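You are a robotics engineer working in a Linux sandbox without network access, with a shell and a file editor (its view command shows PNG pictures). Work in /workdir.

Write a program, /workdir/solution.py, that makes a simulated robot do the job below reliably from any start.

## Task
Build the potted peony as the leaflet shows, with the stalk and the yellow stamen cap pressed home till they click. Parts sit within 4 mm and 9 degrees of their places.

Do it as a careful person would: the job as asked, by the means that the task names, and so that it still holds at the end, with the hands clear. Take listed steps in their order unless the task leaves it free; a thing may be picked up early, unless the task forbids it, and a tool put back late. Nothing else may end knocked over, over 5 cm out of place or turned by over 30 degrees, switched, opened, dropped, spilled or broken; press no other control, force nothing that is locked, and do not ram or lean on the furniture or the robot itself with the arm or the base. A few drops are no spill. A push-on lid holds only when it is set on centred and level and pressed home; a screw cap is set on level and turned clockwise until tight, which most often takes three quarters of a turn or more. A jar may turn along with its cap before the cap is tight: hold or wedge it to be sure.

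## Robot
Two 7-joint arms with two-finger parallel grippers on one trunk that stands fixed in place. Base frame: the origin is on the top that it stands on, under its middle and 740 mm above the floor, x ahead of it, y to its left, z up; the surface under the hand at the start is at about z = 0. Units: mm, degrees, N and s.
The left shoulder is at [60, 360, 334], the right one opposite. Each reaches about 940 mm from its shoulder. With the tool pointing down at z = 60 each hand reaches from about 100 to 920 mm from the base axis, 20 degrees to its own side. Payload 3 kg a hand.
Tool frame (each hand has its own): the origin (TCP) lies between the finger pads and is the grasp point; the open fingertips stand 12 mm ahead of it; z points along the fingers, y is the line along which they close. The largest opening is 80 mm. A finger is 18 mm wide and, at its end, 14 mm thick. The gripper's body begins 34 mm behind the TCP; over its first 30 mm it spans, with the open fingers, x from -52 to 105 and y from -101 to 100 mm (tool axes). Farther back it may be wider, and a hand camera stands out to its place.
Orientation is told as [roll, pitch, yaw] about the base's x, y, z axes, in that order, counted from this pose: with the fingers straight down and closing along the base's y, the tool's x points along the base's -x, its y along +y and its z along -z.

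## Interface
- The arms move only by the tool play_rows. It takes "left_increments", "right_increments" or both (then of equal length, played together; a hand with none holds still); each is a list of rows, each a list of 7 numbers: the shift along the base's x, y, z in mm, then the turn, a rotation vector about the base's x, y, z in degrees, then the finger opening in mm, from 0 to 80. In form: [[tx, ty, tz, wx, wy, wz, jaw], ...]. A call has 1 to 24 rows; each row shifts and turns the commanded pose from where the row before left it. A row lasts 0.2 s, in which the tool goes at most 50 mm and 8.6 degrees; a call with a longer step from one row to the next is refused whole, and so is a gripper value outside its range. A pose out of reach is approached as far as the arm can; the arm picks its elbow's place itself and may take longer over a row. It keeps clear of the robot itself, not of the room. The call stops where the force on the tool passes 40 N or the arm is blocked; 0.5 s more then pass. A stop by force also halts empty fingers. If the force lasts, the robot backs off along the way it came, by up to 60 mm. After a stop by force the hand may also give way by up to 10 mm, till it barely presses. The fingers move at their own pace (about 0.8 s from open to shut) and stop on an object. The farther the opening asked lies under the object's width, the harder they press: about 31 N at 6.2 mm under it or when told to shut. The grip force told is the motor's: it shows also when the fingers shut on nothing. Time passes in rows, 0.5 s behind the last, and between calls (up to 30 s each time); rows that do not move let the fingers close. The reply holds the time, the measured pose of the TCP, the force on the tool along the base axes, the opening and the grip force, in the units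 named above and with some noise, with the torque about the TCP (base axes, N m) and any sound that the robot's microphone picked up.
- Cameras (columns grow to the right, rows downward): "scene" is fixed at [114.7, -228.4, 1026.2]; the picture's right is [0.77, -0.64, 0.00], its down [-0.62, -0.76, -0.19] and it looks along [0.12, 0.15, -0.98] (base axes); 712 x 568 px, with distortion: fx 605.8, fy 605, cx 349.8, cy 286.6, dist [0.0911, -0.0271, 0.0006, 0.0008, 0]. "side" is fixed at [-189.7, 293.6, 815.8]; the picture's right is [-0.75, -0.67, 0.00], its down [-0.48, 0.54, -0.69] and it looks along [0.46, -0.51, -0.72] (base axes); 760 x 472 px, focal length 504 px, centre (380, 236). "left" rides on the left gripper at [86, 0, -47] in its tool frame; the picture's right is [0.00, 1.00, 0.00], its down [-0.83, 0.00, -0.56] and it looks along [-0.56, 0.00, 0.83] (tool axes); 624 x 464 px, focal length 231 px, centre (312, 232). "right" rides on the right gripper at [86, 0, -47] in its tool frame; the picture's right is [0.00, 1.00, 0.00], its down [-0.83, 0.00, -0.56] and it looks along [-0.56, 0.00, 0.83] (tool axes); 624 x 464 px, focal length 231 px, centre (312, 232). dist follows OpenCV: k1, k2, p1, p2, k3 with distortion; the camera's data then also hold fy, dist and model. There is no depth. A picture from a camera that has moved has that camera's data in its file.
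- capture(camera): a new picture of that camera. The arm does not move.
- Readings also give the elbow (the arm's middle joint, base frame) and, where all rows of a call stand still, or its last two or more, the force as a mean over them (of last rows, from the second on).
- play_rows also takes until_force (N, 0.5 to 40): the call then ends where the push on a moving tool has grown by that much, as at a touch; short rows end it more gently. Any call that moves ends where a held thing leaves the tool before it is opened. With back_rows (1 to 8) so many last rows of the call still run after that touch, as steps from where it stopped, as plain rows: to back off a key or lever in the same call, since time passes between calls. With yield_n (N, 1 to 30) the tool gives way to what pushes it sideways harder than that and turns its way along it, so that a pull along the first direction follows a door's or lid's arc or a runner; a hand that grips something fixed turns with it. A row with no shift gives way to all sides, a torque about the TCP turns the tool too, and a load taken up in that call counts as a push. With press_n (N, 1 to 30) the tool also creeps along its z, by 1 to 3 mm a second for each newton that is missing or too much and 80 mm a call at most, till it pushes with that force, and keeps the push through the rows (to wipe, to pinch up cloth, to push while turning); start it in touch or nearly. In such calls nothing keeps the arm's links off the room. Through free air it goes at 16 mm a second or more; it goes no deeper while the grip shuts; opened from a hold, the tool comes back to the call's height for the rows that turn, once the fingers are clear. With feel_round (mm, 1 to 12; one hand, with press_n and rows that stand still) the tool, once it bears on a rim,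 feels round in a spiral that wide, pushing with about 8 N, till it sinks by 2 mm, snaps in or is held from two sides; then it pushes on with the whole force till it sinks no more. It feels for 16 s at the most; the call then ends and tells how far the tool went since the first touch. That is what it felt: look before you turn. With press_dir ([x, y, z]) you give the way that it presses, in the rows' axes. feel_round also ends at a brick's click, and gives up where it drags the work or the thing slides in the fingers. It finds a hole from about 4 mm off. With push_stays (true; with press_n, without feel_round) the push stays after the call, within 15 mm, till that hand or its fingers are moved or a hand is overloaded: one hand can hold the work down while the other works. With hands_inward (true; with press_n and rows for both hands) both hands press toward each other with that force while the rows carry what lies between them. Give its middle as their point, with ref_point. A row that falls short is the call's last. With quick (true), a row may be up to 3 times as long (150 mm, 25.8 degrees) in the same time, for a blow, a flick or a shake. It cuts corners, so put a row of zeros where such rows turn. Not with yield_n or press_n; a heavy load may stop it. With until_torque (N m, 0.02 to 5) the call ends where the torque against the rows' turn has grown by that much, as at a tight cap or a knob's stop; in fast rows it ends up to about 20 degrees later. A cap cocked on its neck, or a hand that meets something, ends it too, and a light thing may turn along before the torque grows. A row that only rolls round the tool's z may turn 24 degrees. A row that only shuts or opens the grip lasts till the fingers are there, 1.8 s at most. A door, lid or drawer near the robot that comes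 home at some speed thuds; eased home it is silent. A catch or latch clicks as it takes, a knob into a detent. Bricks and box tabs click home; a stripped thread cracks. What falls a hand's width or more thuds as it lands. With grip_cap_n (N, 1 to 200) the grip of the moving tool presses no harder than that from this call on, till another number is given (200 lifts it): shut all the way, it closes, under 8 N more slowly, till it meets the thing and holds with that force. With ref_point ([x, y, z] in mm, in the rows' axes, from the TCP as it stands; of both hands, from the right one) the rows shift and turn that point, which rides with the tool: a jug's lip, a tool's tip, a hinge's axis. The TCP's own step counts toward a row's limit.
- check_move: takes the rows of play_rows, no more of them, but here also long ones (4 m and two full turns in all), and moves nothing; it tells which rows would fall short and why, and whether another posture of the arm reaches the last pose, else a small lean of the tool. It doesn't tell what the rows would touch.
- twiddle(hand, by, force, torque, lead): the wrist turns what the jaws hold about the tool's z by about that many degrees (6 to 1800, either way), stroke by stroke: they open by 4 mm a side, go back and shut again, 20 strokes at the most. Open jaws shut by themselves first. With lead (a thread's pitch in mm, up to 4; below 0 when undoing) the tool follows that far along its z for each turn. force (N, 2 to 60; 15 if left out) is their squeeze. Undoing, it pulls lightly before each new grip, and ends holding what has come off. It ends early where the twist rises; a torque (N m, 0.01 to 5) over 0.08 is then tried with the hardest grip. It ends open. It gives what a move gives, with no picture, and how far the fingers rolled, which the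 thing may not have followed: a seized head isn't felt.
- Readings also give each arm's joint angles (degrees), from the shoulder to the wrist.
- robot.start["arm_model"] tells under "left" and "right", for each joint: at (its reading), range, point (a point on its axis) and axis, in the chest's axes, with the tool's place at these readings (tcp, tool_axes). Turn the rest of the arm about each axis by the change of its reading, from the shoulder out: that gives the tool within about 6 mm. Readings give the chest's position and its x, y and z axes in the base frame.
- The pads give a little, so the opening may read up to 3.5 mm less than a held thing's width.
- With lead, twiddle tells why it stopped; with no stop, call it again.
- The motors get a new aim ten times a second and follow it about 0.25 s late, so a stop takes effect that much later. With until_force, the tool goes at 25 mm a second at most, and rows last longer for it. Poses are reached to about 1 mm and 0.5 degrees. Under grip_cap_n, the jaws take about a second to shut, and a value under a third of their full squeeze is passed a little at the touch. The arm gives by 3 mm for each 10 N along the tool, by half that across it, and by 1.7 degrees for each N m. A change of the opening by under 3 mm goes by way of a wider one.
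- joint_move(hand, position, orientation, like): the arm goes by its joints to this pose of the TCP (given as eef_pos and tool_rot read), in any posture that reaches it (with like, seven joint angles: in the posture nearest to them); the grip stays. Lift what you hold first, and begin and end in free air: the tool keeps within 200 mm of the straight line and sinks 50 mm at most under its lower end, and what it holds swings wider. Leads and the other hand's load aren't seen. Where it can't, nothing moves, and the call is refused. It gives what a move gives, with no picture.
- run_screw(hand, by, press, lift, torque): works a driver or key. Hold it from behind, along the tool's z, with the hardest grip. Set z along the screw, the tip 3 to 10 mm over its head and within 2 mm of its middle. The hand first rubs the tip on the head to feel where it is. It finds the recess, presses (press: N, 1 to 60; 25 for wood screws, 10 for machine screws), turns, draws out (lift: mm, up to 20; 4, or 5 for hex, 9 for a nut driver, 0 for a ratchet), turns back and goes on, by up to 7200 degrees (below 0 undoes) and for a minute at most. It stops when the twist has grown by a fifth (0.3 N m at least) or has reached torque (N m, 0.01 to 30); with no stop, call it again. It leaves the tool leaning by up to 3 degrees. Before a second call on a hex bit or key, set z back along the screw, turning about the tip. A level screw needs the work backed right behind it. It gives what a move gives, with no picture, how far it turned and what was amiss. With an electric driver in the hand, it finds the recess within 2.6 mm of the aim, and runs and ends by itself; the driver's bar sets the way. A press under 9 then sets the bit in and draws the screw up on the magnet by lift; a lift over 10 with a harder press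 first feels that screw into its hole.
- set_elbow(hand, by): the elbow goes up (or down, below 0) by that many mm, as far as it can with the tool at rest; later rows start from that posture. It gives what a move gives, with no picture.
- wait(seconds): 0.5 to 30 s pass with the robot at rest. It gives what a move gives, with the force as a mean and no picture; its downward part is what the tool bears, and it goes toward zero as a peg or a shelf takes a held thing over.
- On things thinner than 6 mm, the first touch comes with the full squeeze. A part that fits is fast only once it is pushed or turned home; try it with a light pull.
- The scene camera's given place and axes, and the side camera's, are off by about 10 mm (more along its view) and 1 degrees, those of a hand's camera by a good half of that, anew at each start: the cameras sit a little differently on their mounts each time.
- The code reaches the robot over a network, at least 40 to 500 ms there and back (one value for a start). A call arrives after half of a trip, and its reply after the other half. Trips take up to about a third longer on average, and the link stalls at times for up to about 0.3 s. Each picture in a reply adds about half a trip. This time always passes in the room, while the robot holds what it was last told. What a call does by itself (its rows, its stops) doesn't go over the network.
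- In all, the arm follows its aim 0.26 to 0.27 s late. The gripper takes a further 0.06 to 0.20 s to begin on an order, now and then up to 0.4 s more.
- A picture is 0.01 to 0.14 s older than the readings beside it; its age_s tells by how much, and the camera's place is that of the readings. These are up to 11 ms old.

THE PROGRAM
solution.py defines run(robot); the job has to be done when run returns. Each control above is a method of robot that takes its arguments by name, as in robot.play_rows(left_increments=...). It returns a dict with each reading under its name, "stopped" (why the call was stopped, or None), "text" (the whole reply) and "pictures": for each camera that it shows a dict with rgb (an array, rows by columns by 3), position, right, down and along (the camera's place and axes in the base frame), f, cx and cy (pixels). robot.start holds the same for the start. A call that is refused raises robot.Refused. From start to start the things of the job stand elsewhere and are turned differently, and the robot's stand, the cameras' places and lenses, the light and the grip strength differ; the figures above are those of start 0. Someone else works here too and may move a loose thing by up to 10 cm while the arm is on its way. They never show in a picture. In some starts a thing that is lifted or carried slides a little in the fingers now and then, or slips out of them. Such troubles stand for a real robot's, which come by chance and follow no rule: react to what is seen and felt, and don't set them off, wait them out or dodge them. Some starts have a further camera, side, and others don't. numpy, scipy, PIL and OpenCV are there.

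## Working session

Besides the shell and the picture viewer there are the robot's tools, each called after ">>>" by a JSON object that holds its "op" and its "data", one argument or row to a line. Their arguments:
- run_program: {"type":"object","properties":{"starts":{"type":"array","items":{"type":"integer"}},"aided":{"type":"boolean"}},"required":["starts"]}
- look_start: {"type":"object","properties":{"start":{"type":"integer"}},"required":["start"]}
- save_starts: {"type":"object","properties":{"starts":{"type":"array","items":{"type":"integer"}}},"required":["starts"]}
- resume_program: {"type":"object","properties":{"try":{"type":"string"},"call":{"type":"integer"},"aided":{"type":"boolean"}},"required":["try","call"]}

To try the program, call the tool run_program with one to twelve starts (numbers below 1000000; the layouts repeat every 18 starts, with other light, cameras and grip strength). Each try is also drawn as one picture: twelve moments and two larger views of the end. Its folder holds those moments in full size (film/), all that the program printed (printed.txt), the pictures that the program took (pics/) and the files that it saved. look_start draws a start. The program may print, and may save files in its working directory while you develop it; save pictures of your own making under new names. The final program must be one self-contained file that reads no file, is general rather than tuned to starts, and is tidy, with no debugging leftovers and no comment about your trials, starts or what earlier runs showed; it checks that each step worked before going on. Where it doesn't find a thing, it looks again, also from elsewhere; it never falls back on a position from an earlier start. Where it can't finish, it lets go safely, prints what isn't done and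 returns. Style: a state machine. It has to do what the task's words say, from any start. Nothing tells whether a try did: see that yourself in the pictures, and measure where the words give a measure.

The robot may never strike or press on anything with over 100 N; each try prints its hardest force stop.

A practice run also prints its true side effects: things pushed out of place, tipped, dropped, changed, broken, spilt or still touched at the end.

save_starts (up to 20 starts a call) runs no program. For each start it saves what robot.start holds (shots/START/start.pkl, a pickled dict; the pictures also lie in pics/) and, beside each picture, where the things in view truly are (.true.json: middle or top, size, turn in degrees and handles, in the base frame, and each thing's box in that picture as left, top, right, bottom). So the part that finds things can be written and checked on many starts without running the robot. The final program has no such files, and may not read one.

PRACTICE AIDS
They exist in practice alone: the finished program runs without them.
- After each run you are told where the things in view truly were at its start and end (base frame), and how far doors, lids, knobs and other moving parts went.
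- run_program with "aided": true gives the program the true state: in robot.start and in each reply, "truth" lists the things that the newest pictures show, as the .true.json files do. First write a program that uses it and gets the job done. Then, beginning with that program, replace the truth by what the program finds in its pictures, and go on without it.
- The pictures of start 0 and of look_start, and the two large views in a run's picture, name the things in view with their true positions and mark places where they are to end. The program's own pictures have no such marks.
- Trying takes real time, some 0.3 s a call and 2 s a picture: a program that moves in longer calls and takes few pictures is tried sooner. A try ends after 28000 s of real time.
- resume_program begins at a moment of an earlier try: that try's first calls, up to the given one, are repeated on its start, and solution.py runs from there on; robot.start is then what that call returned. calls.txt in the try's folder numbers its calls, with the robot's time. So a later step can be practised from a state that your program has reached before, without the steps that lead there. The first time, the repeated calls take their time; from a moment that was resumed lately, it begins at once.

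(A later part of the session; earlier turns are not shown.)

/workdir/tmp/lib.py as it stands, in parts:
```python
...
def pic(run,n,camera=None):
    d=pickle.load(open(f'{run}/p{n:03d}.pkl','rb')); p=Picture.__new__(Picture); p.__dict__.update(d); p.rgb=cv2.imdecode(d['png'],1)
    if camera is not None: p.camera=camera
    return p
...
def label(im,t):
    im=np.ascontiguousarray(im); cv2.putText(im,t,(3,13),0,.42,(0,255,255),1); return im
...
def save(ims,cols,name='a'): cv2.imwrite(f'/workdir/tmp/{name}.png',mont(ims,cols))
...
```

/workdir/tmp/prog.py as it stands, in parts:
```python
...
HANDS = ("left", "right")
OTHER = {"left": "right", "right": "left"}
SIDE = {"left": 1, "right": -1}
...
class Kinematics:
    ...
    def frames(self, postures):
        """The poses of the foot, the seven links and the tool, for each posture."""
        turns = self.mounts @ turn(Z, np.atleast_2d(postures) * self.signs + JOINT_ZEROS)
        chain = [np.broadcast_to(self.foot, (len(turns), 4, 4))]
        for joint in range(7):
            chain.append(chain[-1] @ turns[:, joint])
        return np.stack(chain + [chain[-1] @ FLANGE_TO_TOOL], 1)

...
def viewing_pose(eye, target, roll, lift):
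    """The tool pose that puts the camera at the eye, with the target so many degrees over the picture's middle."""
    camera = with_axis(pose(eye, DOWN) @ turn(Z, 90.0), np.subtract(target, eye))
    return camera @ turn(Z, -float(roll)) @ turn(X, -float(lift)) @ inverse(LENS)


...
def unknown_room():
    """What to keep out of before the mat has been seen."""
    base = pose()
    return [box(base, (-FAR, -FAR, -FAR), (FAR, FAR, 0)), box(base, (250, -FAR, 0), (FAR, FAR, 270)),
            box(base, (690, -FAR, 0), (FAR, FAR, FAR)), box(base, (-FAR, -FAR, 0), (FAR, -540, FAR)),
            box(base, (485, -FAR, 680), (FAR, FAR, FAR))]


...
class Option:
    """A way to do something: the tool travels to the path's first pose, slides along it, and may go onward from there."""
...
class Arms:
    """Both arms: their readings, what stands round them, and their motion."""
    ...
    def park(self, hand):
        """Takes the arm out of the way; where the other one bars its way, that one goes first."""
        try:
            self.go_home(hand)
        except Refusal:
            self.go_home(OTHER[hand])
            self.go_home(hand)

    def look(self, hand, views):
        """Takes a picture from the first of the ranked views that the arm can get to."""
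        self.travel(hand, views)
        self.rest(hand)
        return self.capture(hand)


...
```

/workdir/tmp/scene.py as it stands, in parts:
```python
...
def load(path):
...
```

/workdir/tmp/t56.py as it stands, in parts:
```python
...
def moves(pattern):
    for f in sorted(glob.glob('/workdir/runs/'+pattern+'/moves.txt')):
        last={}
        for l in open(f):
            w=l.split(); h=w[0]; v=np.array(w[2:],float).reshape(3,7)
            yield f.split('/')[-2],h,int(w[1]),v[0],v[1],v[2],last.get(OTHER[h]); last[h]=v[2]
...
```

View /workdir/tmp/a.png

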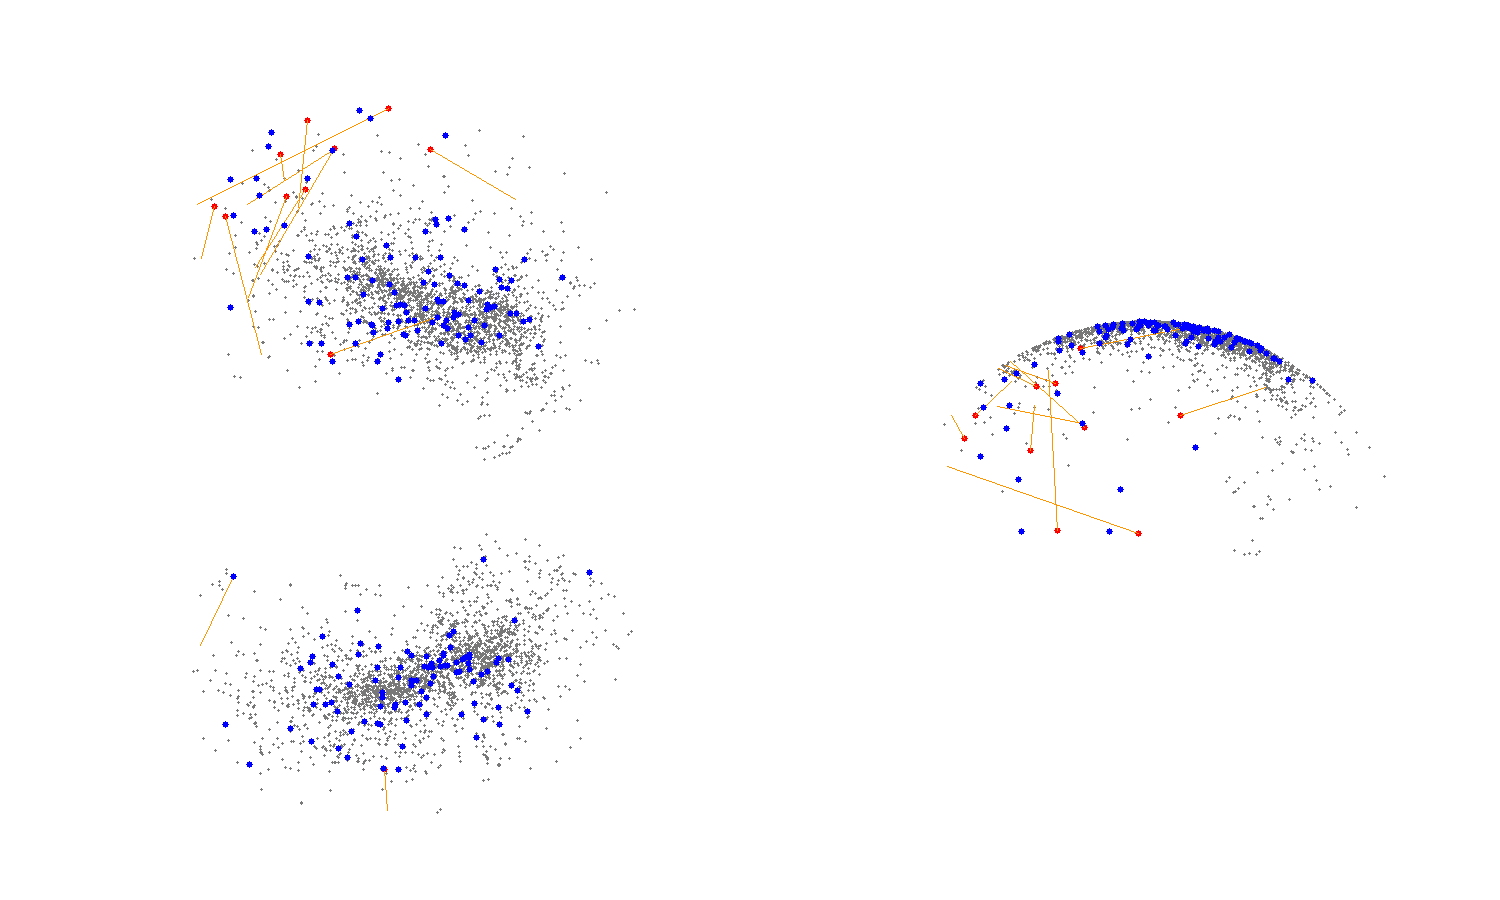

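```bash
cd /workdir; cat src/30_camera.py | sed -n 1,135p; cat src/50_survey.py | sed -n 1,80p; cat build.py
```

```text
# ---------------------------------------------------------------------------------------------------- hand cameras

PALM_ROWS = 28
FAINT = 0.035
LENS = pose((86, 0, -47), turn(Y, -34.15)[:3, :3] @ np.array([Y, -X, Z]).T)


class Picture:
    """A picture of a hand camera. The camera's pose has x to the right, y down and z along the view."""

    def __init__(self, hand, data, mount_error, tool, blockers):
        self.hand, self.rgb, self.focal, self.tool, self.blockers = hand, data["rgb"], data["f"], tool, blockers
        self.centre = np.array([data["cx"], data["cy"]]) - 0.5
        self.camera = tool @ LENS @ mount_error

    @property
    def eye(self):
        return self.camera[:3, 3]

    def project(self, points):
        local = apply(inverse(self.camera), points)
        return local[..., :2] / np.maximum(local[..., 2:], 1e-3) * self.focal + self.centre

    def rays(self, pixels):
        return np.c_[(pixels - self.centre) / self.focal, np.ones(len(pixels))]

    @cached_property
    def free_range(self):
        """How far the view is free of the robot, at every third pixel."""
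        rows, columns = np.mgrid[1:self.rgb.shape[0]:3, 1:self.rgb.shape[1]:3]
        rays = unit(self.rays(np.c_[columns.ravel(), rows.ravel()])) @ self.camera[:3, :3].T
        ranges = free_ranges(self.eye, rays, self.blockers).reshape(rows.shape).astype(np.float32)
        ranges[rows > self.rgb.shape[0] - PALM_ROWS] = 0
        ranges[[0, -1]] = ranges[:, [0, -1]] = 0
        return cv2.erode(ranges, np.ones((2, 2)))

    def shows(self, points):
        return np.linalg.norm(points - self.eye, axis=-1) < sample(self.free_range, (self.project(points) - 1) / 3)

    def chroma(self):
        """The logarithms of red and of blue over green."""
        logs = np.log(cv2.GaussianBlur(self.rgb.astype(np.float32), (0, 0), 0.8) + 6)
        return logs[..., [0, 2]] - logs[..., [1]]

    @cached_property
    def slopes(self):
        """How fast each colour changes to the right and downward, for the brightness there."""
        smooth = cv2.GaussianBlur(self.rgb.astype(np.float32), (0, 0), 0.7)
        level = 8 * (cv2.GaussianBlur(smooth.mean(2), (0, 0), 2)[..., None] + 25)
        return [cv2.Sobel(smooth, -1, dx, 1 - dx) / level for dx in (1, 0)]

    @cached_property
    def edges(self):
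        """Cosine and sine of twice the direction across the edge at each pixel; near nought where there is none."""
        dx, dy = self.slopes
        xx, yy, xy = (dx * dx).sum(2), (dy * dy).sum(2), (dx * dy).sum(2)
        around = cv2.GaussianBlur(xx + yy, (0, 0), 1.5)
        return np.dstack([xx - yy, 2 * xy]) / (0.6 * (xx + yy) + 0.4 * around + FAINT ** 2)[..., None]

    @cached_property
    def wide_edges(self):
        return 2 * cv2.GaussianBlur(self.edges, (0, 0), 2.5)


def free_ranges(eye, rays, blockers):
    """How far each ray of unit length goes before it meets one of the spheres."""
    offsets = blockers[:, :3] - eye
    along = np.float32(rays) @ np.float32(offsets.T)
    inside = np.float32(blockers[:, 3] ** 2 - (offsets ** 2).sum(1)) + along ** 2
    return np.where((inside > 0) & (along > 0), along - np.sqrt(np.abs(inside)), FAR).min(-1, initial=FAR)


def sample(image, pixels):
    flat = np.reshape(pixels, (-1, 2)).astype(np.float32)
    padded = np.resize(flat, (len(flat) // 1024 + 1, 1024, 2))
    values = cv2.remap(image, padded, None, cv2.INTER_LINEAR, borderMode=cv2.BORDER_REPLICATE)
    return values.reshape((-1,) + image.shape[2:])[:len(flat)].reshape(np.shape(pixels)[:-1] + image.shape[2:])


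def viewing_pose(eye, target, roll, lift):
    """The tool pose that puts the camera at the eye, with the target so many degrees over the picture's middle."""
    camera = with_axis(pose(eye, DOWN) @ turn(Z, 90.0), np.subtract(target, eye))
    return camera @ turn(Z, -float(roll)) @ turn(X, -float(lift)) @ inverse(LENS)


def matched_features(pictures):
    """Rays, each in its camera's axes, to the features that pairs of pictures share, and the pairs' numbers."""
    sift = cv2.SIFT_create(900, contrastThreshold=0.02, enable_precise_upscale=True)
    found = [sift.detectAndCompute(cv2.cvtColor(p.rgb, cv2.COLOR_RGB2GRAY), None) for p in pictures]
    pairs, first, second = [], [], []
    for i, j in itertools.combinations(range(len(pictures)), 2):
        if min(len(found[i][0]), len(found[j][0])) < 2:
            continue
        for best, runner_up in cv2.BFMatcher().knnMatch(found[i][1], found[j][1], k=2):
            a, b = found[i][0][best.queryIdx].pt, found[j][0][best.trainIdx].pt
            if best.distance < 0.7 * runner_up.distance and np.hypot(a[0] - b[0], a[1] - b[1]) > 4:
                pairs.append((i, j))
                first.append(pictures[i].rays(np.array([a]))[0])
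                second.append(pictures[j].rays(np.array([b]))[0])
    return np.array(pairs), np.array(first), np.array(second)


def calibrate(pictures):
    """How far each camera sits off its stated place: the errors that make the rays to shared features meet."""
    pairs, first, second = matched_features(pictures)
    if len(pairs) < 200:
        raise Setback("too few features to calibrate the cameras")

    def errors(x):
        return {hand: pose(v[:3], Rotation.from_rotvec(v[3:] / 100).as_matrix())
                for hand, v in zip(HANDS, x.reshape(2, 6))}

    def misses(x):
        cameras = np.array([p.tool @ LENS @ errors(x)[p.hand] for p in pictures])
        a, b = cameras[pairs[:, 0]], cameras[pairs[:, 1]]
        ray_a, ray_b = np.einsum("nij,nj->ni", a[:, :3, :3], first), np.einsum("nij,nj->ni", b[:, :3, :3], second)
        baseline = b[:, :3, 3] - a[:, :3, 3]
        line_a = np.einsum("nji,nj->ni", a[:, :3, :2], np.cross(baseline, ray_b))
        line_b = np.einsum("nji,nj->ni", b[:, :3, :2], np.cross(baseline, ray_a))
        scale = np.sqrt((line_a ** 2).sum(1) + (line_b ** 2).sum(1))
        return pictures[0].focal * (np.cross(baseline, ray_a) * ray_b).sum(1) / scale

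    x = np.zeros(12)
    for tolerance in 3, 1, 0.3:
        x = least_squares(misses, x, loss="cauchy", f_scale=tolerance).x
    dbg("calibration", len(pairs), (np.abs(misses(x)) < 0.5).mean(), x)  #DBG
    if (np.abs(misses(x)) < 0.7).mean() < 0.35:
        raise Setback("the cameras' pictures do not agree")
    return errors(x)


# ---------------------------------------------------------------------------------------------------- the overview

def table_grid(step, height):
    xs, ys = np.arange(-40, 760, step), np.arange(-620, 620, step)
    return np.stack(np.broadcast_arrays(xs[:, None], ys[None, :], float(height)), -1)


def middle_of(layers):
    """The median over the pictures that show a place; NaN where none does."""
    ordered, count = np.sort(layers, 0), np.isfinite(layers).sum(0)
    return np.take_along_axis(ordered, np.maximum(count - 1, 0)[None] // 2, 0)[0]


def chroma_at(picture, points):
    """The picture's chroma at the points; NaN where it does not show them."""
    return np.where(picture.shows(points)[..., None], sample(picture.chroma(), picture.project(points)), np.nan)


def find_mat(pictures):
    """The pose of the blue-grey mat's middle on the wooden table."""
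    step = 2.5
    grid = table_grid(step, MAT_TOP)
    blueness = np.clip(middle_of(np.array([chroma_at(p, grid) @ [-1, 1] for p in pictures])), -0.55, 0.1)
    blueness = np.nan_to_num(blueness - np.nanmean(blueness)).astype(np.float32)
    offsets = np.stack(np.broadcast_arrays(np.arange(-76, 77)[:, None], np.arange(-128, 129)[None, :], 0), -1) * step
    best = 0, None
    for yaw in np.arange(-6, 6.1, 1.0):
        beyond = (np.abs(apply(turn(Z, -yaw), offsets))[..., :2] - MAT_HALF).max(-1)
        kernel = (-np.clip(beyond / step, -1, 1) * (np.abs(beyond) < 15)).astype(np.float32)
        score = cv2.filter2D(blueness, -1, 2 * kernel / np.abs(kernel).sum(), borderType=cv2.BORDER_CONSTANT)
        if score.max() > best[0]:
            best = score.max(), pose(grid[np.unravel_index(score.argmax(), score.shape)] * [1, 1, 0]) @ turn(Z, yaw)
    dbg("mat", best[0], best[1], azimuth_of(best[1][:3, 0]))  #DBG
    if best[0] < 0.08:
        raise Setback("the mat is not to be seen")
    return best[1]


def overviews(eye, target, roll):
    """Views of the target from about this eye, with about this roll."""
    return [Option(abs(twist) / 3 + rise / 4 + lift / 4, [viewing_pose(eye + rise * Z, target, roll + twist, lift)])
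            for twist in (0, -20, 20, -45, 45, -80, 80) for rise in (0, 50) for lift in (0, 20)]


def first_views(hand):
    return overviews(np.array([400, 230 * SIDE[hand], 440]), np.array([310, 80 * SIDE[hand], 0]), 0)


# Eye and target for the left hand in the mat's frame, and the camera's roll; the right hand's are mirrored.
TABLE_VIEWS = [((-110, 210, 400), (-120, 230, 0), 0), ((-120, 50, 400), (-150, 50, 0), -25),
               ((70, 250, 400), (80, 250, 0), 25), ((60, 60, 400), (60, 60, 0), -20)]
LEAFLET_VIEWS = [((40, 90, 330), (230, 20, 130), 0), ((130, 0, 380), (210, 0, 100), -75),
                 ((60, 200, 340), (220, 40, 120), 80), ((150, 110, 390), (200, 30, 90), 150)]


def survey_views(hand, mat, views):
    mirror = np.array([1, SIDE[hand], 1])
    return [overviews(apply(mat, eye * mirror), apply(mat, target * mirror), roll * SIDE[hand])
            for eye, target, roll in views]


# Chroma less that of the mat, which takes out the cast of the camera and the light.
COLOURS = {"ground": [(0, 0), (0.23, -0.27), (0.1, -0.07), (-0.8, 0)], "green": [(-0.25, -0.57)], "pale": [(0.28, 0)],
           "pink": [(0.6, 0.14), (1.05, 0.22)], "yellow": [(0.27, -1.0)]}
MAP_STEP = 2.0
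LEVEL = 2.5


def mat_chroma(pictures, mat):
    points = apply(mat, np.stack(np.meshgrid(*[np.arange(-h, h, 8) for h in MAT_HALF], [MAT_TOP]), -1).reshape(-1, 3))
    return np.nanmedian([chroma_at(picture, points) for picture in pictures], (0, 1))


def colour_maps(pictures, casts, height, screens):
    """The table from above, in a plane at this height: how much of each colour each place has in most pictures."""
    grid, shares = table_grid(MAP_STEP, height), {colour: [] for colour in COLOURS}
    for picture in pictures:
        chroma = (chroma_at(picture, grid) - casts[picture.hand]).astype(np.float32)
        rays = grid[::3, ::3] - picture.eye
        hidden = free_ranges(picture.eye, unit(rays), screens) < np.linalg.norm(rays, axis=-1)
import sys,glob,re
mode=sys.argv[1]
extra=sys.argv[2:]
files=sorted(glob.glob('/workdir/src/[0-9]*.py'))
s=''.join(open(f).read() for f in files)
if mode=='final':
    s=''.join(l for l in s.splitlines(True) if not l.rstrip().endswith('#DBG'))
    open('/workdir/solution.py','w').write(s.rstrip('\n')+'\n')
else:
    s+=''.join(open(f).read() for f in extra)+open('/workdir/src/dev_tail.py').read()
    open('/workdir/solution.py' if mode=='dev' else '/workdir/tmp/prog.py','w').write(s)
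compile(s,'solution','exec')
```

```bash
cd /workdir; cat > tmp/probe_back.py <<'E'

def run(robot):
    arms = Arms(robot)
    arms.room = unknown_room()
    for hand in HANDS:
        s = SIDE[hand]
        for eye, target in [((380, 60*s, 560), (-100, 650*s, 450)), ((330, 150*s, 620), (-100, 700*s, 500)), ((400, 500, 560) if s > 0 else (400,-420,560), (-200, 700*s, 500)), ((350, 300*s, 450), (600, 600*s, 700))]:
            opts = [Option(abs(r)/10+l/5, [viewing_pose(np.array(eye, float), np.array(target, float), r, l)]) for r in range(-180,180,20) for l in (0,20,-20)]
            arms.park(OTHER[hand])
            ranked = arms.ranked(hand, opts)
            try:
                if ranked: arms.look(hand, ranked)
                else: print("no view", hand, eye)
            except Setback as e: print(e)
E
python3 build.py dev tmp/probe_back.py
```

```text
(no output)
```

>>> {"op": "run_program", "data": {
  "starts": [47]
}}

```text
start 47: the program ran to its end; ended at 64 s after 35 calls; force stops 0; side effects: none; picture: runs/024_start47/film.png
truly, at the start (base frame, mm): weighted pot middle [329.0, -6.0, 41.0], turned -135.0 degrees; large leaf spray middle [431.0, 180.0, 18.0], turned -90.0 degrees; stem sleeve middle [287.0, 110.0, 21.0], turned 35.0 degrees; small leaf spray middle [255.0, 244.0, 18.0], turned 62.0 degrees; stem sleeve middle [353.0, -117.0, 21.0], turned 109.0 degrees; calyx middle [209.0, -73.0, 8.0], turned 107.0 degrees; large petal ring middle [461.0, -144.0, 24.0], turned -90.0 degrees; medium petal ring middle [231.0, -200.0, 24.0], turned -3.0 degrees; small petal ring middle [162.0, 8.0, 14.0], turned 20.0 degrees; flower stalk middle [479.0, -249.0, 113.0], turned -90.0 degrees; stamen cap middle [374.0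, -201.0, 18.0], turned 138.0 degrees; leaflet middle [625.0, 0.0, 133.0], turned -90.0 degrees; teal t-shirt middle [493.0, -472.0, 26.0]; shirt basket middle [495.0, -480.0, 30.0], turned -90.0 degrees; folded teal t-shirt middle [450.0, 415.0, 31.0], turned -89.0 degrees; peony board middle [365.0, 0.0, 18.0], turned -90.0 degrees
truly, at the end (base frame, mm): weighted pot middle [329.0, -6.0, 41.0], turned -135.0 degrees; large leaf spray middle [431.0, 180.0, 18.0], turned -90.0 degrees; stem sleeve middle [287.0, 110.0, 21.0], turned 35.0 degrees; small leaf spray middle [255.0, 244.0, 18.0], turned 62.0 degrees; stem sleeve middle [353.0, -117.0, 21.0], turned 109.0 degrees; calyx middle [209.0, -73.0, 8.0], turned 107.0 degrees; large petal ring middle [461.0, -144.0, 24.0], turned -90.0 degrees; medium petal ring middle [231.0, -200.0, 24.0], turned -3.0 degrees; small petal ring middle [162.0, 8.0, 14.0], turned 20.0 degrees; flower stalk middle [479.0, -249.0, 113.0], turned -90.0 degrees; stamen cap middle [374.0, -201.0, 18.0], turned 138.0 degrees; leaflet middle [642.0, -405.0, 843.0], turned -90.0 degrees; folded teal t-shirt middle [450.0, 415.0, 31.0], turned -89.0 degrees; folded teal t-shirt middle [460.0, 420.0, 10.0], turned -91.0 degrees
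[3.9 c3] refused left [ 10. -17. -10. 136.  10.  71.  58.] [ 118.  -55.  -85.  137.   51.  122. -170.]
[7.8 c5] refused left [ 62. -34. -46. 137.  31.  97. -57.] [ 118.  -55.  -85.  137.   51.  122. -170.]
[13.6 c7] joints off left [ 118.43  -54.57  -85.47  137.21   50.72  122.32 -169.64] [-48.43  57.57  38.07  -8.31   2.78  41.78 -38.76]
[16.1 c8] joints off left [ 127.16  -71.96  -77.97  116.13   33.73  113.2  -191.  ] [ -3.26  25.66  -8.93  -2.93  10.97  14.7  -16.4 ]
[23.1 c11] joints off left [ 112.57  -76.28  -72.17  131.11   50.45  116.83 -195.  ] [  -2.17  103.08  -19.03  -13.91 -100.95   61.57  173.5 ]
[46.2 c23] joints off right [-90.31 -77.26  81.69  93.3  -37.06 153.5  -45.  ] [-11.29  42.96  35.01 -10.4   27.46  20.2   74.8 ]
[63.3 c35] cpu 3.29 pictures 8 MB 109
```

```bash
cd /workdir; cat > tmp/v5.py <<'E'
exec(open('/workdir/tmp/lib.py').read())
ims=[]
for n in range(1,9):
    p=pic('runs/024_start47',n); ims.append(label(p.rgb[:,:,::-1].copy(),'%d %s %s'%(n,p.eye.round(),p.camera[:3,2].round(2))))
save(ims,3)
E
python3 tmp/v5.py
```

```text
(no output)
```

View /workdir/tmp/a.png

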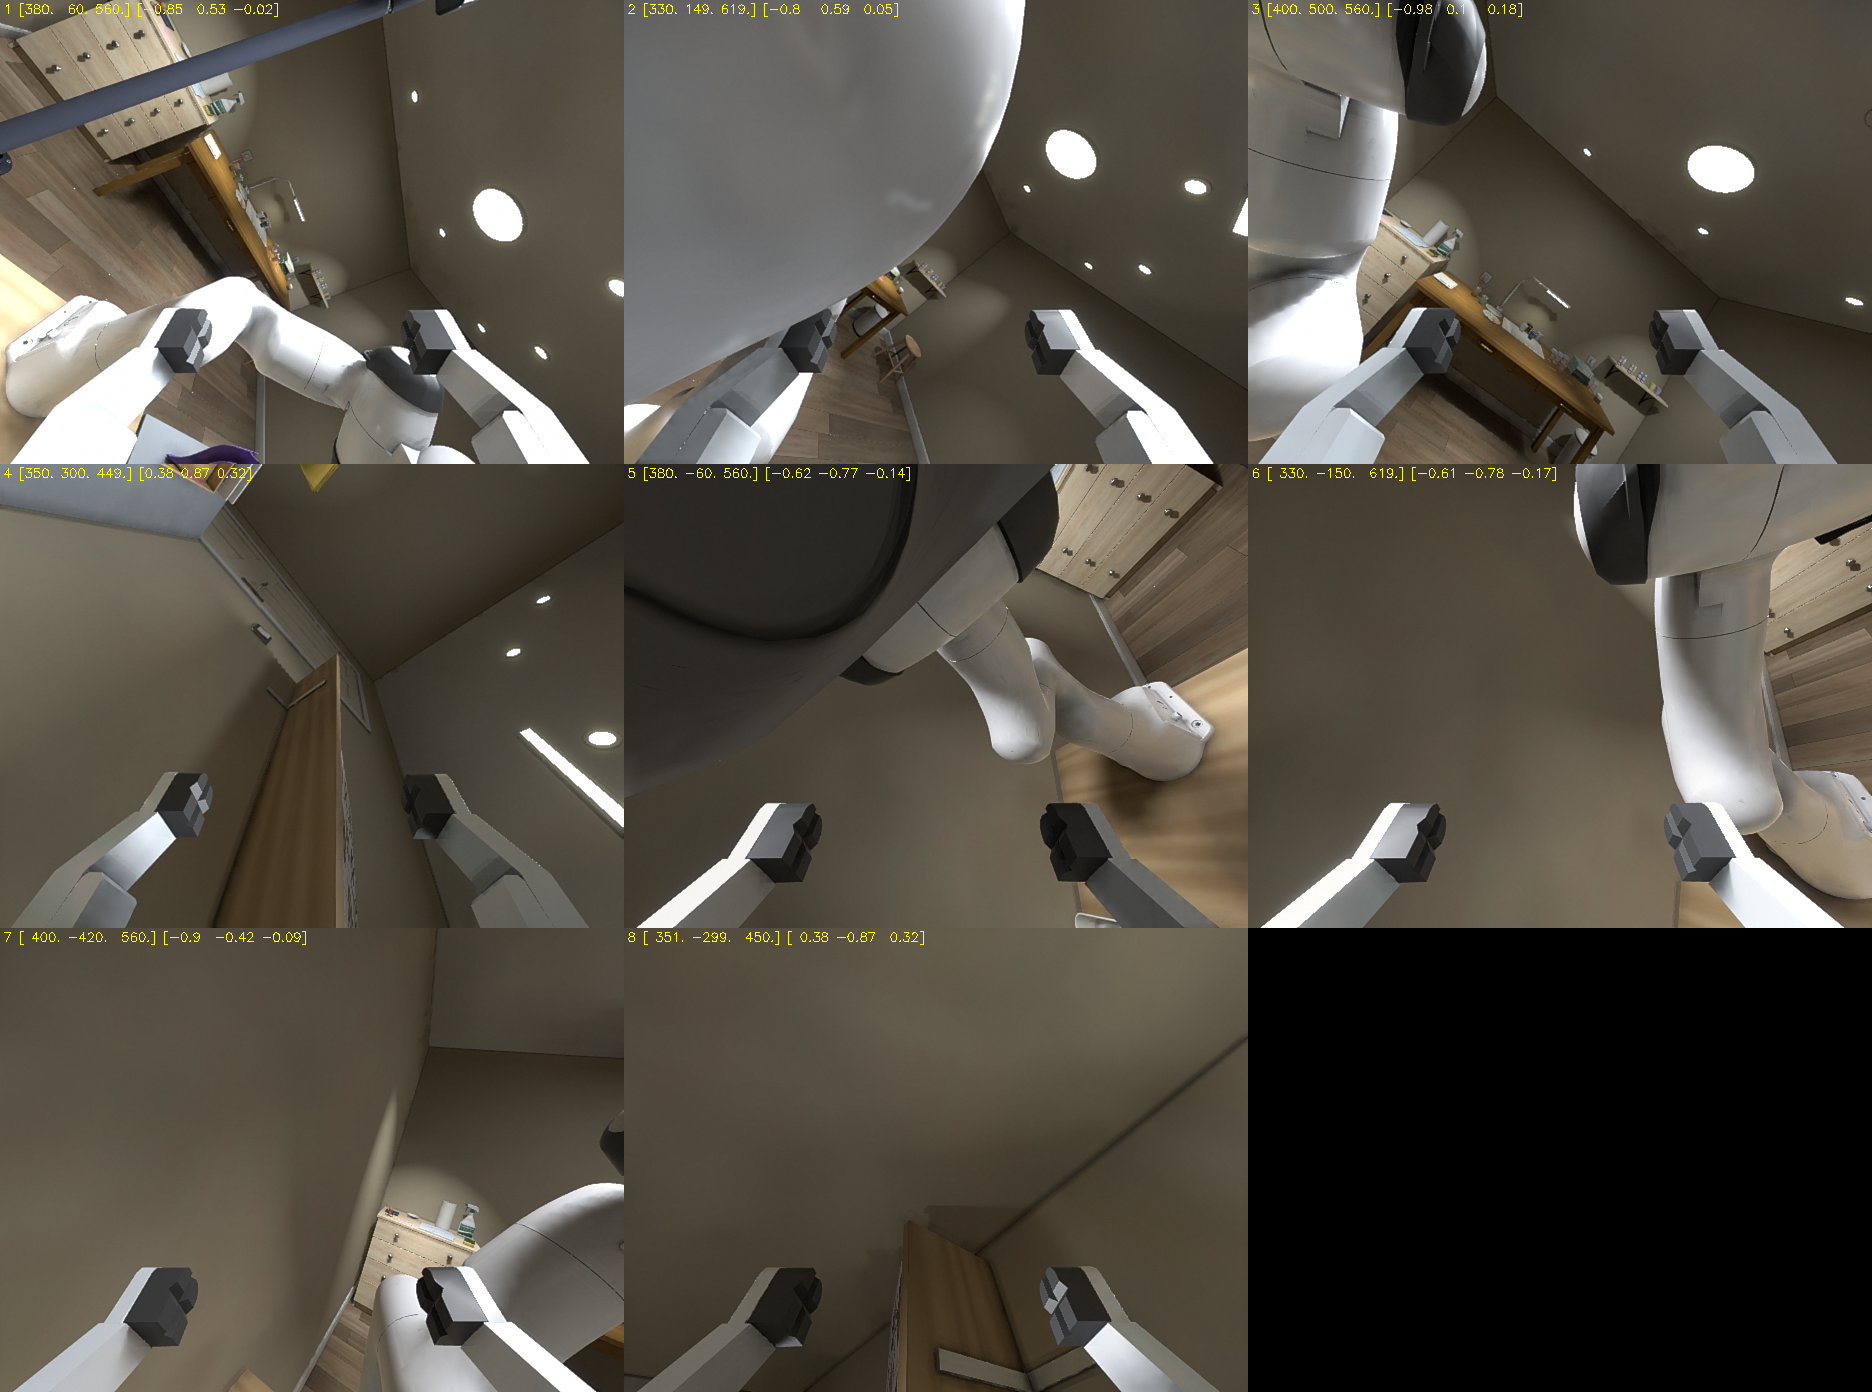

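```bash
cd /workdir; cat > tmp/v4.py <<'E'
__name__='x'
exec(open('/workdir/tmp/t56.py').read())
rows=[]
for run,h,ref,a,b,g,o in moves('0[12]*'):
    F1,F2=K[h].frames(b)[0],K[h].frames(g)[0]
    e=F1[4,:3,3]; off=np.linalg.norm(e-F2[4,:3,3])
    k=2 if ref else 1 if off>50 else 0
    rows.append((k,SIDE[h],*e,*b,*K[h].frames(a)[0,4,:3,3]))
R=np.array(rows); k=R[:,0]; s=R[:,1]; out=R[:,3]*s-360; x=R[:,2]-60
for side in (1,-1):
  print('side',side)
  for lo in range(330,-1,-30):
    print('%4d'%lo,end=' ')
    for xl in range(-300,330,90):
        m=(s==side)&(out>=lo)&(out<lo+30)&(x>=xl)&(x<xl+90)
        print('%3d/%d/%d'%tuple((k[m]==j).sum() for j in range(3)) if m.any() else '   .   ',end='  ')
    print()
print('q2')
for lo in range(-100,100,10):
    m=(R[:,6]>=lo)&(R[:,6]<lo+10); print(lo,[[int((k[m&(s==side)]==j).sum()) for j in range(3)] for side in (1,-1)])
E
OMP_NUM_THREADS=1 python3 tmp/v4.py | cut -c1-220
```

```text
side 1
 330    .        .        .        .        .        .        .     
 300    .        .       2/0/2    0/1/0     .        .        .     
 270    .       1/0/2    1/1/0    2/0/2    1/0/0    1/0/0     .     
 240    .       2/0/2    2/2/1    3/1/0    1/0/0    0/1/0     .     
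 210    .       2/1/0    1/0/0    3/0/0    3/0/0    1/0/0     .     
 180    .       6/0/3    3/0/2    7/0/0    4/0/0    1/1/2    0/1/0  
 150   1/0/0    7/1/1    8/1/0   12/0/0    1/0/0     .       1/0/0  
 120   1/2/0    4/0/2   23/0/0   26/0/1   11/0/1    3/0/0     .     
  90    .      16/0/3   57/0/4   33/0/2    6/0/1    5/0/0     .     
  60   1/0/0   17/0/0   78/0/0   53/0/1    4/0/0    8/0/0     .     
  30   2/0/0   45/0/0   88/0/2   88/0/3   14/0/4    8/0/1    1/0/0  
   0    .     161/0/0  101/0/3  183/0/4   92/0/8   17/0/1    2/0/0  
side -1
 330    .        .        .        .        .        .        .     
 300    .        .        .        .        .        .        .     
 270    .        .        .        .        .        .        .     
 240    .        .        .        .        .        .        .     
 210    .        .        .       2/0/0     .        .        .     
 180    .       2/0/0     .        .        .        .        .     
 150    .       1/0/0    1/0/0    8/0/0    2/0/0     .        .     
 120    .      10/0/1   36/0/0   49/2/2   14/0/0    2/0/0     .     
  90   1/0/0   16/0/0   65/0/3   80/0/1   31/0/0    1/0/0     .     
  60   2/0/0   11/0/1   57/0/2   74/0/0   26/0/1    5/0/0     .     
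  30   1/0/1   21/0/0  103/0/2   82/0/5   44/0/7    6/0/1     .     
   0   2/0/0  232/0/0  168/0/3  179/0/9   70/0/2   11/0/0     .     
q2
-100 [[2, 2, 3], [0, 0, 0]]
-90 [[3, 0, 3], [0, 0, 0]]
-80 [[9, 3, 1], [7, 2, 1]]
-70 [[19, 5, 8], [11, 0, 0]]
-60 [[43, 3, 7], [43, 0, 2]]
-50 [[221, 0, 1], [243, 0, 0]]
-40 [[469, 1, 12], [515, 0, 16]]
-30 [[631, 0, 14], [664, 2, 17]]
-20 [[572, 0, 18], [581, 0, 16]]
-10 [[440, 0, 20], [430, 0, 22]]
0 [[501, 0, 31], [526, 0, 33]]
10 [[415, 0, 20], [410, 0, 11]]
20 [[130, 0, 3], [156, 0, 1]]
30 [[68, 0, 0], [59, 0, 8]]
40 [[29, 0, 0], [49, 0, 0]]
50 [[20, 0, 0], [16, 0, 0]]
60 [[9, 0, 0], [11, 0, 0]]
70 [[0, 0, 0], [2, 0, 6]]
80 [[0, 0, 0], [0, 0, 0]]
90 [[0, 0, 0], [0, 0, 0]]
```

```bash
cd /workdir; for d in runs/02[13]_*; do grep -B4 -A14 "no room to thread" $d/printed.txt | grep -E "in hand|no room|recover|carry|move_aside|threaded" | cut -c1-150 | sed "s/^/${d:5}/"; done; python3 - <<'E'
import pickle,glob
print([ (round(s['left_joint angles'][1]),round(s['right_joint angles'][1])) for s in (pickle.load(open(f,'rb')) for f in sorted(glob.glob('/workdir/shots/*/start.pkl')))])
s=pickle.load(open('/workdir/shots/3/start.pkl','rb')); print(s['arm_model']['left']['range'])
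E
```

```text
021_start37[984.8 c516]   in hand [ 2.64 -0.    2.52] tilt 7.67 tcp r,h 49.84 26.49 lean 54.34 was 48.00
021_start37large petal ring: the hand has no room to thread it
021_start37[984.8 c516] recover ['large petal ring'] right s96 cpu 237
021_start37[984.8 c516] carry ['large petal ring'] right s98 cpu 237
021_start37[1003.8 c526]   in hand [-0.47  0.21 -0.31] tilt 2.47 tcp r,h 49.89 25.51 lean 55.35 was 54.34
021_start37[1016.7 c531]   threaded 35 33.90 [0.0, -0.1, -0.6] 10.80
021_start39[980.5 c553]   in hand [ 1.51 -1.42  3.04] tilt 8.61 tcp r,h 50.43 27.23 lean 52.65 was 48.00
021_start39large petal ring: the hand has no room to thread it
021_start39[980.5 c553] recover ['large petal ring'] right s100 cpu 243
021_start39[980.5 c553] carry ['large petal ring'] right s102 cpu 243
021_start39[997.9 c563]   in hand [-0.06 -0.09 -0.18] tilt 1.81 tcp r,h 50.75 26.29 lean 53.41 was 52.65
021_start39[1009.5 c568]   threaded 35 33.70 [-0.4, 0.6, -0.1] 11.20
021_start43[927.5 c497]   in hand [-1.45 -6.63  1.21] tilt 7.86 tcp r,h 39.20 30.17 lean 38.42 was 43.00
021_start43medium petal ring: the hand has no room to thread it
021_start43[927.5 c497] recover ['medium petal ring'] right s100 cpu 236
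021_start43[927.5 c497] carry ['medium petal ring'] right s102 cpu 236
021_start43[958.8 c516]   in hand [-0.47  0.49  0.21] tilt 1.49 tcp r,h 39.36 29.86 lean 39.62 was 38.42
021_start43[969.2 c520]   threaded 25 25.65 [0.1, -0.5, 0.1] 11.80
023_start42[1005.4 c519]   in hand [ 0.61 -6.06 -0.82] tilt 8.14 tcp r,h 38.39 27.83 lean 40.17 was 43.00
023_start42medium petal ring: the hand has no room to thread it
023_start42[1005.4 c519] recover ['medium petal ring'] right s97 cpu 240
023_start42[1005.4 c519] carry ['medium petal ring'] right s99 cpu 240
023_start42[1041.5 c536]   in hand [-0.14  0.99  0.62] tilt 0.23 tcp r,h 38.38 28.76 lean 40.39 was 40.17
023_start42[1055.1 c541]   threaded 25 24.65 [-0.3, 0.1, -0.1] 11.10
023_start46[894.4 c476]   in hand [-0.75 -8.48 -0.43] tilt 10.79 tcp r,h 38.64 29.32 lean 36.51 was 43.00
023_start46medium petal ring: the hand has no room to thread it
023_start46[894.4 c476] recover ['medium petal ring'] right s91 cpu 224
023_start46[894.4 c476] carry ['medium petal ring'] right s93 cpu 224
023_start46[912.3 c485]   in hand [-0.56  0.41  0.45] tilt 0.31 tcp r,h 38.53 29.87 lean 36.72 was 36.51
023_start46[923.4 c490]   threaded 25 25.45 [-0.4, 0.6, -0.3] 10.50
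023_start47[1137.4 c572]   in hand [ 0.55 -0.01 -1.71] tilt 10.27 tcp r,h 3.23 21.05 lean 10.27 was 0.00
023_start47stamen cap: the hand has no room to thread it
023_start47[1137.4 c572] recover ['stamen cap'] right s116 cpu 269
023_start47[1137.4 c572] carry ['stamen cap'] right s118 cpu 269
023_start47[1144.4 c573] move_aside ['stamen cap'] right s119 cpu 269
023_start47[1192.3 c599] carry ['stamen cap'] right s123 cpu 278
023_start49[1004.2 c477]   in hand [-0.02 -4.3   2.66] tilt 3.77 tcp r,h 50.22 28.18 lean 48.50 was 48.00
023_start49large petal ring: the hand has no room to thread it
023_start49[1004.2 c477] recover ['large petal ring'] right s100 cpu 372
023_start49[1004.2 c477] carry ['large petal ring'] right s102 cpu 372
023_start49[1026.9 c488]   in hand [0.84 0.44 0.14] tilt 0.79 tcp r,h 50.37 28.02 lean 49.24 was 48.50
023_start49[1039.8 c493]   threaded 35 35.59 [-0.7, -0.4, 0.5] 11.50
023_start50[1145.6 c575]   in hand [-1.31  0.23 -2.65] tilt 0.07 tcp r,h 0.78 20.13 lean 12.06 was 12.00
023_start50stamen cap: the hand has no room to thread it
023_start50[1145.6 c575] recover ['stamen cap'] right s110 cpu 257
023_start50[1145.6 c575] carry ['stamen cap'] right s112 cpu 257
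023_start50[1152.7 c576] move_aside ['stamen cap'] right s113 cpu 258
023_start50[1206.4 c601] carry ['stamen cap'] right s117 cpu 267
[(18, -47), (-16, 6), (-8, -18), (-11, -23), (23, 17), (4, -42), (-11, -16), (14, -11), (5, -6), (-5, -22), (2, -17), (-12, 10), (4, -8), (7, -10), (-9, -7), (-4, -18), (-10, -17), (-5, -8)]
[[-164.0, 164.0], [-99.0, 99.0], [-164.0, 164.0], [6.0, 174.0], [-164.0, 164.0], [-33.0, 179.0], [-209.0, 119.0]]
```

```bash
cd /workdir; sed -n 81,210p src/50_survey.py; cat src/34_outline.py | sed -n 60,185p
```

```text
        hidden |= angle_between(rays, -Z) > 58
        chroma[cv2.resize(hidden.astype(np.uint8), chroma.shape[1::-1]) > 0] = np.nan
        nearness = {colour: sum(((chroma[..., 0] - red) ** 2 + (chroma[..., 1] - blue) ** 2 + 0.002) ** -2
                                for red, blue in samples) for colour, samples in COLOURS.items()}
        for colour in COLOURS:
            shares[colour].append(nearness[colour] / sum(nearness.values()))
    return {colour: np.nan_to_num(middle_of(np.array(layers))) for colour, layers in shares.items()}


def spot(kind, maps, taken):
    """Where, outside of the solids, the part's footprint stands out best: its pose on the table, or None."""
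    grid, share = table_grid(MAP_STEP, 20), maps[kind.colour].copy()
    marked = share > 0.02
    share[marked] *= Solids(taken).clearances(grid[marked][:, None], 0.0) > 1
    half = int(max(kind.radius, kind.length / 2) / MAP_STEP) + 12
    span = np.arange(-half, half + 1) * MAP_STEP
    offsets = np.stack(np.broadcast_arrays(span[:, None], span, 0.0), -1)
    best, margin = (0.45 if kind.radius > 40 else 0.28, None), 8 if kind.rolls else 4
    spins = np.arange(0, 360 / kind.shape.folds, 8.0) if kind.shape.folds else [0.0]
    for spin in np.arange(0, 180, 2.5) if kind is STALK else spins:
        beyond = kind.footprint(apply(turn(Z, -spin), offsets))
        inside, around = beyond < -1, (beyond > margin) & (beyond < margin + 8)
        score = cv2.filter2D(share, -1, inside / inside.sum() - around / around.sum(), borderType=cv2.BORDER_CONSTANT)
        if score.max() > best[0]:
            place = grid[np.unravel_index(score.argmax(), score.shape)]
            best = score.max(), pose((*place[:2], MAT_TOP / 2)) @ turn(Z, spin)
    dbg("  spot", kind.colour, kind.radius, best[0], best[1] if best[1] is None else best[1][:2, 3])  #DBG
    return best[1]


def on_its_side(kind, middle, azimuth):
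    return pose(middle) @ turn(Z, float(azimuth)) @ turn(Y, 90.0) @ pose(-kind.length / 2 * Z)


def at_rest(kind, found):
    """The measured pose made true to the mat or the table, where it lies about flat on one of them."""
    axis = found[:3, 2] * [1, 1, 0] if lies(found) else Z
    pivot = kind.length / 2 if lies(found) else kind.shape.core.points[0, 2]
    flat = with_axis(found @ pose(pivot * Z), axis) @ pose(-pivot * Z)
    bottom = flat[2, 3] - kind.radius * lies(found)
    ground = MAT_TOP * (bottom > MAT_TOP / 2)
    level = angle_between(found[:3, 2], axis) < (LEVEL if kind is POT else 4) and abs(bottom - ground) < 3
    return shifted(flat, (ground - bottom) * Z) if level else found


def resting_poses(kind, place):
    """Guesses at how a part seen there may rest: upright, leaning, or on its side."""
    x, y, _ = kind.middle(place)
    if kind is STALK:
        return [place] + [on_its_side(kind, (x, y, 10), azimuth_of(-place[:3, 2]))] * int(lies(place))
    upright = turned_about(pose((x, y, MAT_TOP / 2)), kind.shape.core.points[0, 2], leanings(12 if kind is POT else 48, 12))
    return list(upright) + [on_its_side(kind, (x, y, 12), azimuth) for azimuth in range(0, 360, 15)] * kind.rolls


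def locate(kind, pictures, place):
    """How the part that was seen at about this place lies in two close pictures, or None."""
    sides = [(kind.shape, resting_poses(kind, place))]
    if kind.underside:
        sides.append((kind.underside, pose((*kind.middle(place)[:2], kind.height + 3), DOWN) @ leanings(24, 12)))
    fits = [(shape, shape.fit(pictures, guesses, (15, 15, 9))) for shape, guesses in sides]
    fits = [(shape.merit(pictures, found), found) for shape, found in fits if found is not None]
    return max(fits, key=lambda fit: fit[0], default=(0, None))[1]


def way_round(pictures, cap):
    """The cap's outline fits end for end too: the picture that looks most onto an end tells if the dark bore is there."""
    picture = max(pictures, key=lambda p: abs(unit(p.eye - CAP.middle(cap)) @ cap[:3, 2]))
    both = [refine(CAP.shape.whole, pictures, place, 3) for place in (cap, end_for_end(cap, 17.2))]
    foot_first, top_first = sorted(both, key=lambda place: (picture.eye - CAP.middle(cap)) @ place[:3, 2])
    circles = [apply(foot_first, circle(radius, 0, 24)) for radius in (2.5, 6.2)]
    bore, face = [sample(np.float32(picture.rgb[..., 1]), picture.project(points[points[:, 2] > foot_first[2, 3] - 1]))
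                  for points in circles]
    dbg("  bore", np.percentile(bore, 70) / np.median(face))  #DBG
    return foot_first if np.percentile(bore, 70) < 0.75 * np.median(face) else top_first


# ---------------------------------------------------------------------------------------------------- close views

SWIVELS = np.array([turn(Z, float(roll)) @ turn(X, -float(lift)) for roll in range(0, 360, 30) for lift in (12, 28)])


def eyes_round(frame, elevations, ranges=(125, 165, 205)):
    """Places for the camera all round the frame's z, each with a cost."""
    middle = elevations[len(elevations) // 2]
    return [((distance - ranges[0]) / 4 + abs(elevation - middle) / 3, apply(frame, distance * heading(azimuth, elevation)))
            for azimuth in range(0, 360, 20) for elevation in elevations for distance in ranges]


def apart_from(pictures, centre, eyes):
    """The eyes from which the centre is seen across the ways that the pictures show it, the squarest cheapest."""
    for picture in pictures:
        angles = [angle_between(eye - centre, picture.eye - centre) for _, eye in eyes]
        eyes = [(cost + max(0, 55 - angle, angle - 120) / 1.5, eye) for (cost, eye), angle in zip(eyes, angles) if angle > 30]
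    return eyes


def seek_plant(pictures, plant, height):
    """Where the plant, built up to this height, may have been moved to: the pose that suits the pictures best."""
    outline = POT.shape.whole + wall(40, 25, 45, 1.0)
    if height > SOCKET_FLOOR:
        outline += stalk_tip(TIP_HEIGHT, TIP_HEIGHT - height)
    steps = np.arange(-112, 113, 3.5)
    poses = np.array([shifted(plant, (x, y, 0)) for x in steps for y in steps if np.hypot(x, y) < 114])
    total, count = agreement(outline, pictures, poses, wide=True)
    best = np.argmax(total - 0.2 * count)
    dbg("  plant sought", total[best] / max(count[best], 1), count[best], poses[best])  #DBG
    return poses[best] if total[best] > 0.4 * count[best] + 10 else plant


def line_is_free(eye, point, solids, from_point=12):
    reach = np.linalg.norm(eye - point)
    return solids.clearances(point + np.arange(from_point, reach, 4)[:, None] * unit(eye - point), 0.0) > 1.5


def views_from(eyes, marks):
    """Ways to look from the eyes with the marks above the fingers, and well below the picture's upper edge."""
    options = []
    for cost, eye in eyes:
        cameras = with_axis(pose(eye, DOWN), np.mean(marks, 0) - eye) @ SWIVELS
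        framed = ((marks - eye) @ cameras[:, :3, :3] @ (Y + Z) > 22).all(1)
        options += [Option(cost, [tool]) for tool in cameras[framed] @ inverse(LENS)]
    return options


    curve = CubicSpline(np.linspace(0, 1, len(margin)), margin)
    shares = np.linspace(0.08, 0.95, int(margin[-1][0] / 4) + 3)
    copies = [turn(Z, 360 * k / count)[:3, :3] * [1, side, 1] for k in range(count) for side in (1, -1)]
    points = np.concatenate([curve(shares) @ c.T for c in copies])
    return Outline(points, np.concatenate([unit(curve(shares, 1)) @ c.T for c in copies]),
                   np.tile([Z, -Z], (len(points), 1, 1)), np.zeros(len(points)), np.full(len(points), slack))


def doubled(across):
    return np.stack([across[..., 0] ** 2 - across[..., 1] ** 2, 2 * across[..., 0] * across[..., 1]], -1)


def agreement(outline, pictures, poses, wide=False):
    """How well edges in the pictures run along the outline at each pose: the sum, and over how many points."""
    total, count = 0, 0
    for picture in pictures:
        _, pixels, across, shown = outline.seen(picture, poses)
        likeness = (sample(picture.wide_edges if wide else picture.edges, pixels) * doubled(across)).sum(-1)
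        total, count = total + (likeness * shown).sum(1), count + shown.sum(1)
    return total, count


def best_shift(outline, pictures, guess, reach):
    """The guess shifted, within the reach along each axis, to where the outline fits best, and its merit."""
    shifts = np.stack(np.meshgrid(*[np.linspace(-r, r, 2 * int(r / 0.7) + 1) for r in reach]), -1).reshape(-1, 3)
    pivot, merits = apply(guess, outline.points[0] * Z), np.zeros(len(shifts))
    for picture in pictures:
        _, pixels, across, shown = [a[0] for a in outline.seen(picture, guess[None])]
        if not shown.any():
            continue
        moves = np.clip(picture.project(pivot + shifts) - picture.project(pivot), -100, 100)
        corner, start = np.floor(pixels[shown].min(0)), np.floor(moves.min(0))
        spots = np.round(pixels[shown] - corner).astype(int)
        stencil = np.zeros((*(spots.max(0)[::-1] + 1), 2), np.float32)
        np.add.at(stencil, (spots[:, 1], spots[:, 0]), doubled(across[shown]))
        size = (spots.max(0) + moves.max(0) - start).astype(int) + 3
        window = cv2.warpAffine(picture.edges, np.c_[np.eye(2), -corner - start], tuple(size))
        merits += sample(cv2.matchTemplate(window, stencil, cv2.TM_CCORR), moves - start) - 0.3 * shown.sum()
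    return merits.max(), shifted(guess, shifts[merits.argmax()])


def turned_about(p, pivot, rotations):
    """The pose turned about a point on its z, by each of the rotations in its own axes."""
    return p @ pose(pivot * Z) @ rotations @ pose(-pivot * Z)


def leanings(most, step):
    """Rotations that lean z in all directions, by up to so many degrees."""
    return np.array([pose()] + [turn(heading(azimuth), float(step * k)) for k in range(1, int(most / step) + 1)
                                for azimuth in np.arange(6 * k) * 60 / k])


def refine(outline, pictures, guess, firmness):
    """The pose that lays the outline on the nearest edges; its axis stays within about so many degrees."""
    found, steps = guess, np.arange(-5, 5.1, 0.5)
    for width in 2.5, 2, 1.5, 1.2, 1, 1, 1:
        pivot = apply(found, outline.points[0] * Z)
        axis = np.outer(found[:3, 2], found[:3, 2])
        terms = [np.eye(3, 6) * 0.3, np.c_[np.zeros((3, 3)), (np.eye(3) - axis) * 57 / firmness + 5 * axis]]
        misses = [np.zeros(3), np.cross(found[:3, 2], guess[:3, 2]) * 57 / firmness]
        for picture in pictures:
            points, pixels, across, shown = [a[0] for a in outline.seen(picture, found[None])]
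            points, pixels, across = points[shown], pixels[shown], across[shown]
            lines = pixels[:, None] + steps[:, None] * across[:, None]
            dx, dy = [sample(slope, lines) * across[:, None, [k]] for k, slope in enumerate(picture.slopes)]
            strength = np.linalg.norm(dx + dy, axis=-1)
            before, peak, after = strength[:, :-2], strength[:, 1:-1], strength[:, 2:]
            offsets = steps[1:-1] + 0.25 * (after - before) / np.maximum(2 * peak - before - after, 1e-6)
            rates = np.stack([((picture.project(points + 0.01 * way) - pixels) * across).sum(1) * 100
                              for way in np.eye(3)], 1)
            slack = np.hypot(outline.slack[shown] * np.linalg.norm(rates, axis=1), 0.3)[:, None]
            trust = ((peak >= before) & (peak > after)) * peak ** 2 / (peak ** 2 + FAINT ** 2) \
                * np.exp(-0.5 * (offsets / (2 * width * slack)) ** 2)
            pick = np.arange(len(points)), trust.argmax(1)
            weights = np.sqrt(trust[pick]) / slack[:, 0] / 3
            terms.append(np.c_[rates, np.cross(points - pivot, rates)] * weights[:, None])
            misses.append(offsets[pick] * weights)
        step = np.linalg.lstsq(np.concatenate(terms), np.concatenate(misses), rcond=None)[0]
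        found = pose(pivot + step[:3], Rotation.from_rotvec(step[3:]).as_matrix()) @ pose(-pivot) @ found
    return found


@dataclass(eq=False)
class Shape:
    """What a thing is known by in a picture: a small core, and all its edges, which repeat so often round its axis."""
    core: Outline
    whole: Outline
    folds: int = 0

    def swing(self, pictures, guess):
        """The guess leant and spun about its core to where the far edges fit best."""
        spins = turn(Z, np.arange(0, 360 / self.folds, 3.0) if self.folds else np.zeros(1))
        rotations = (leanings(12, 3)[:, None] @ spins).reshape(-1, 4, 4)
        poses = turned_about(guess, self.core.points[0, 2], rotations)
        total, count = agreement(self.whole, pictures, poses, wide=True)
        return poses[np.argmax(total - 0.2 * count)]

    def merit(self, pictures, place):
        total, count = agreement(self.whole, pictures, place[None])
        return total[0] - 0.3 * count[0]

    def fit(self, pictures, guesses, reach, firmness=15):
        """The pose near one of the guesses that the pictures bear out, or None; what was expected needs less proof."""
        placed = sorted((best_shift(self.core, pictures, guess, reach) for guess in guesses), key=lambda p: -p[0])
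        poses = [refine(self.core, pictures, p, min(firmness, 5)) for _, p in placed[:4]]
        if self.whole is not self.core:
            poses = [refine(self.whole, pictures, self.swing(pictures, p), firmness) for p in poses]
        best = max(poses, key=lambda p: self.merit(pictures, p))
        total, count = np.array([agreement(self.core, [picture], best[None]) for picture in pictures])[..., 0].T
        surprise = np.linalg.norm(apply(best - guesses[0], self.core.points[0] * Z))
        need = count * (0.38 if len(guesses) == 1 and surprise < 2.5 else 0.5)
        dbg_fit(self, pictures, poses, best, total, count)  #DBG
        return best if (total >= 0.8 * need).all() and total.sum() > need.sum() and count.min() >= 20 else None

    def still_at(self, picture, place):
        """Whether the picture gives no cause to doubt that the thing is at this place."""
        nearest = best_shift(self.whole, [picture], place, (2, 2, 0))[1]
        total, count = agreement(self.whole, [picture], nearest[None])
        dbg("  still at", total / np.maximum(count, 1), count, nearest[:3, 3] - place[:3, 3])  #DBG
        return count[0] < 25 or total[0] > 0.3 * count[0]
```

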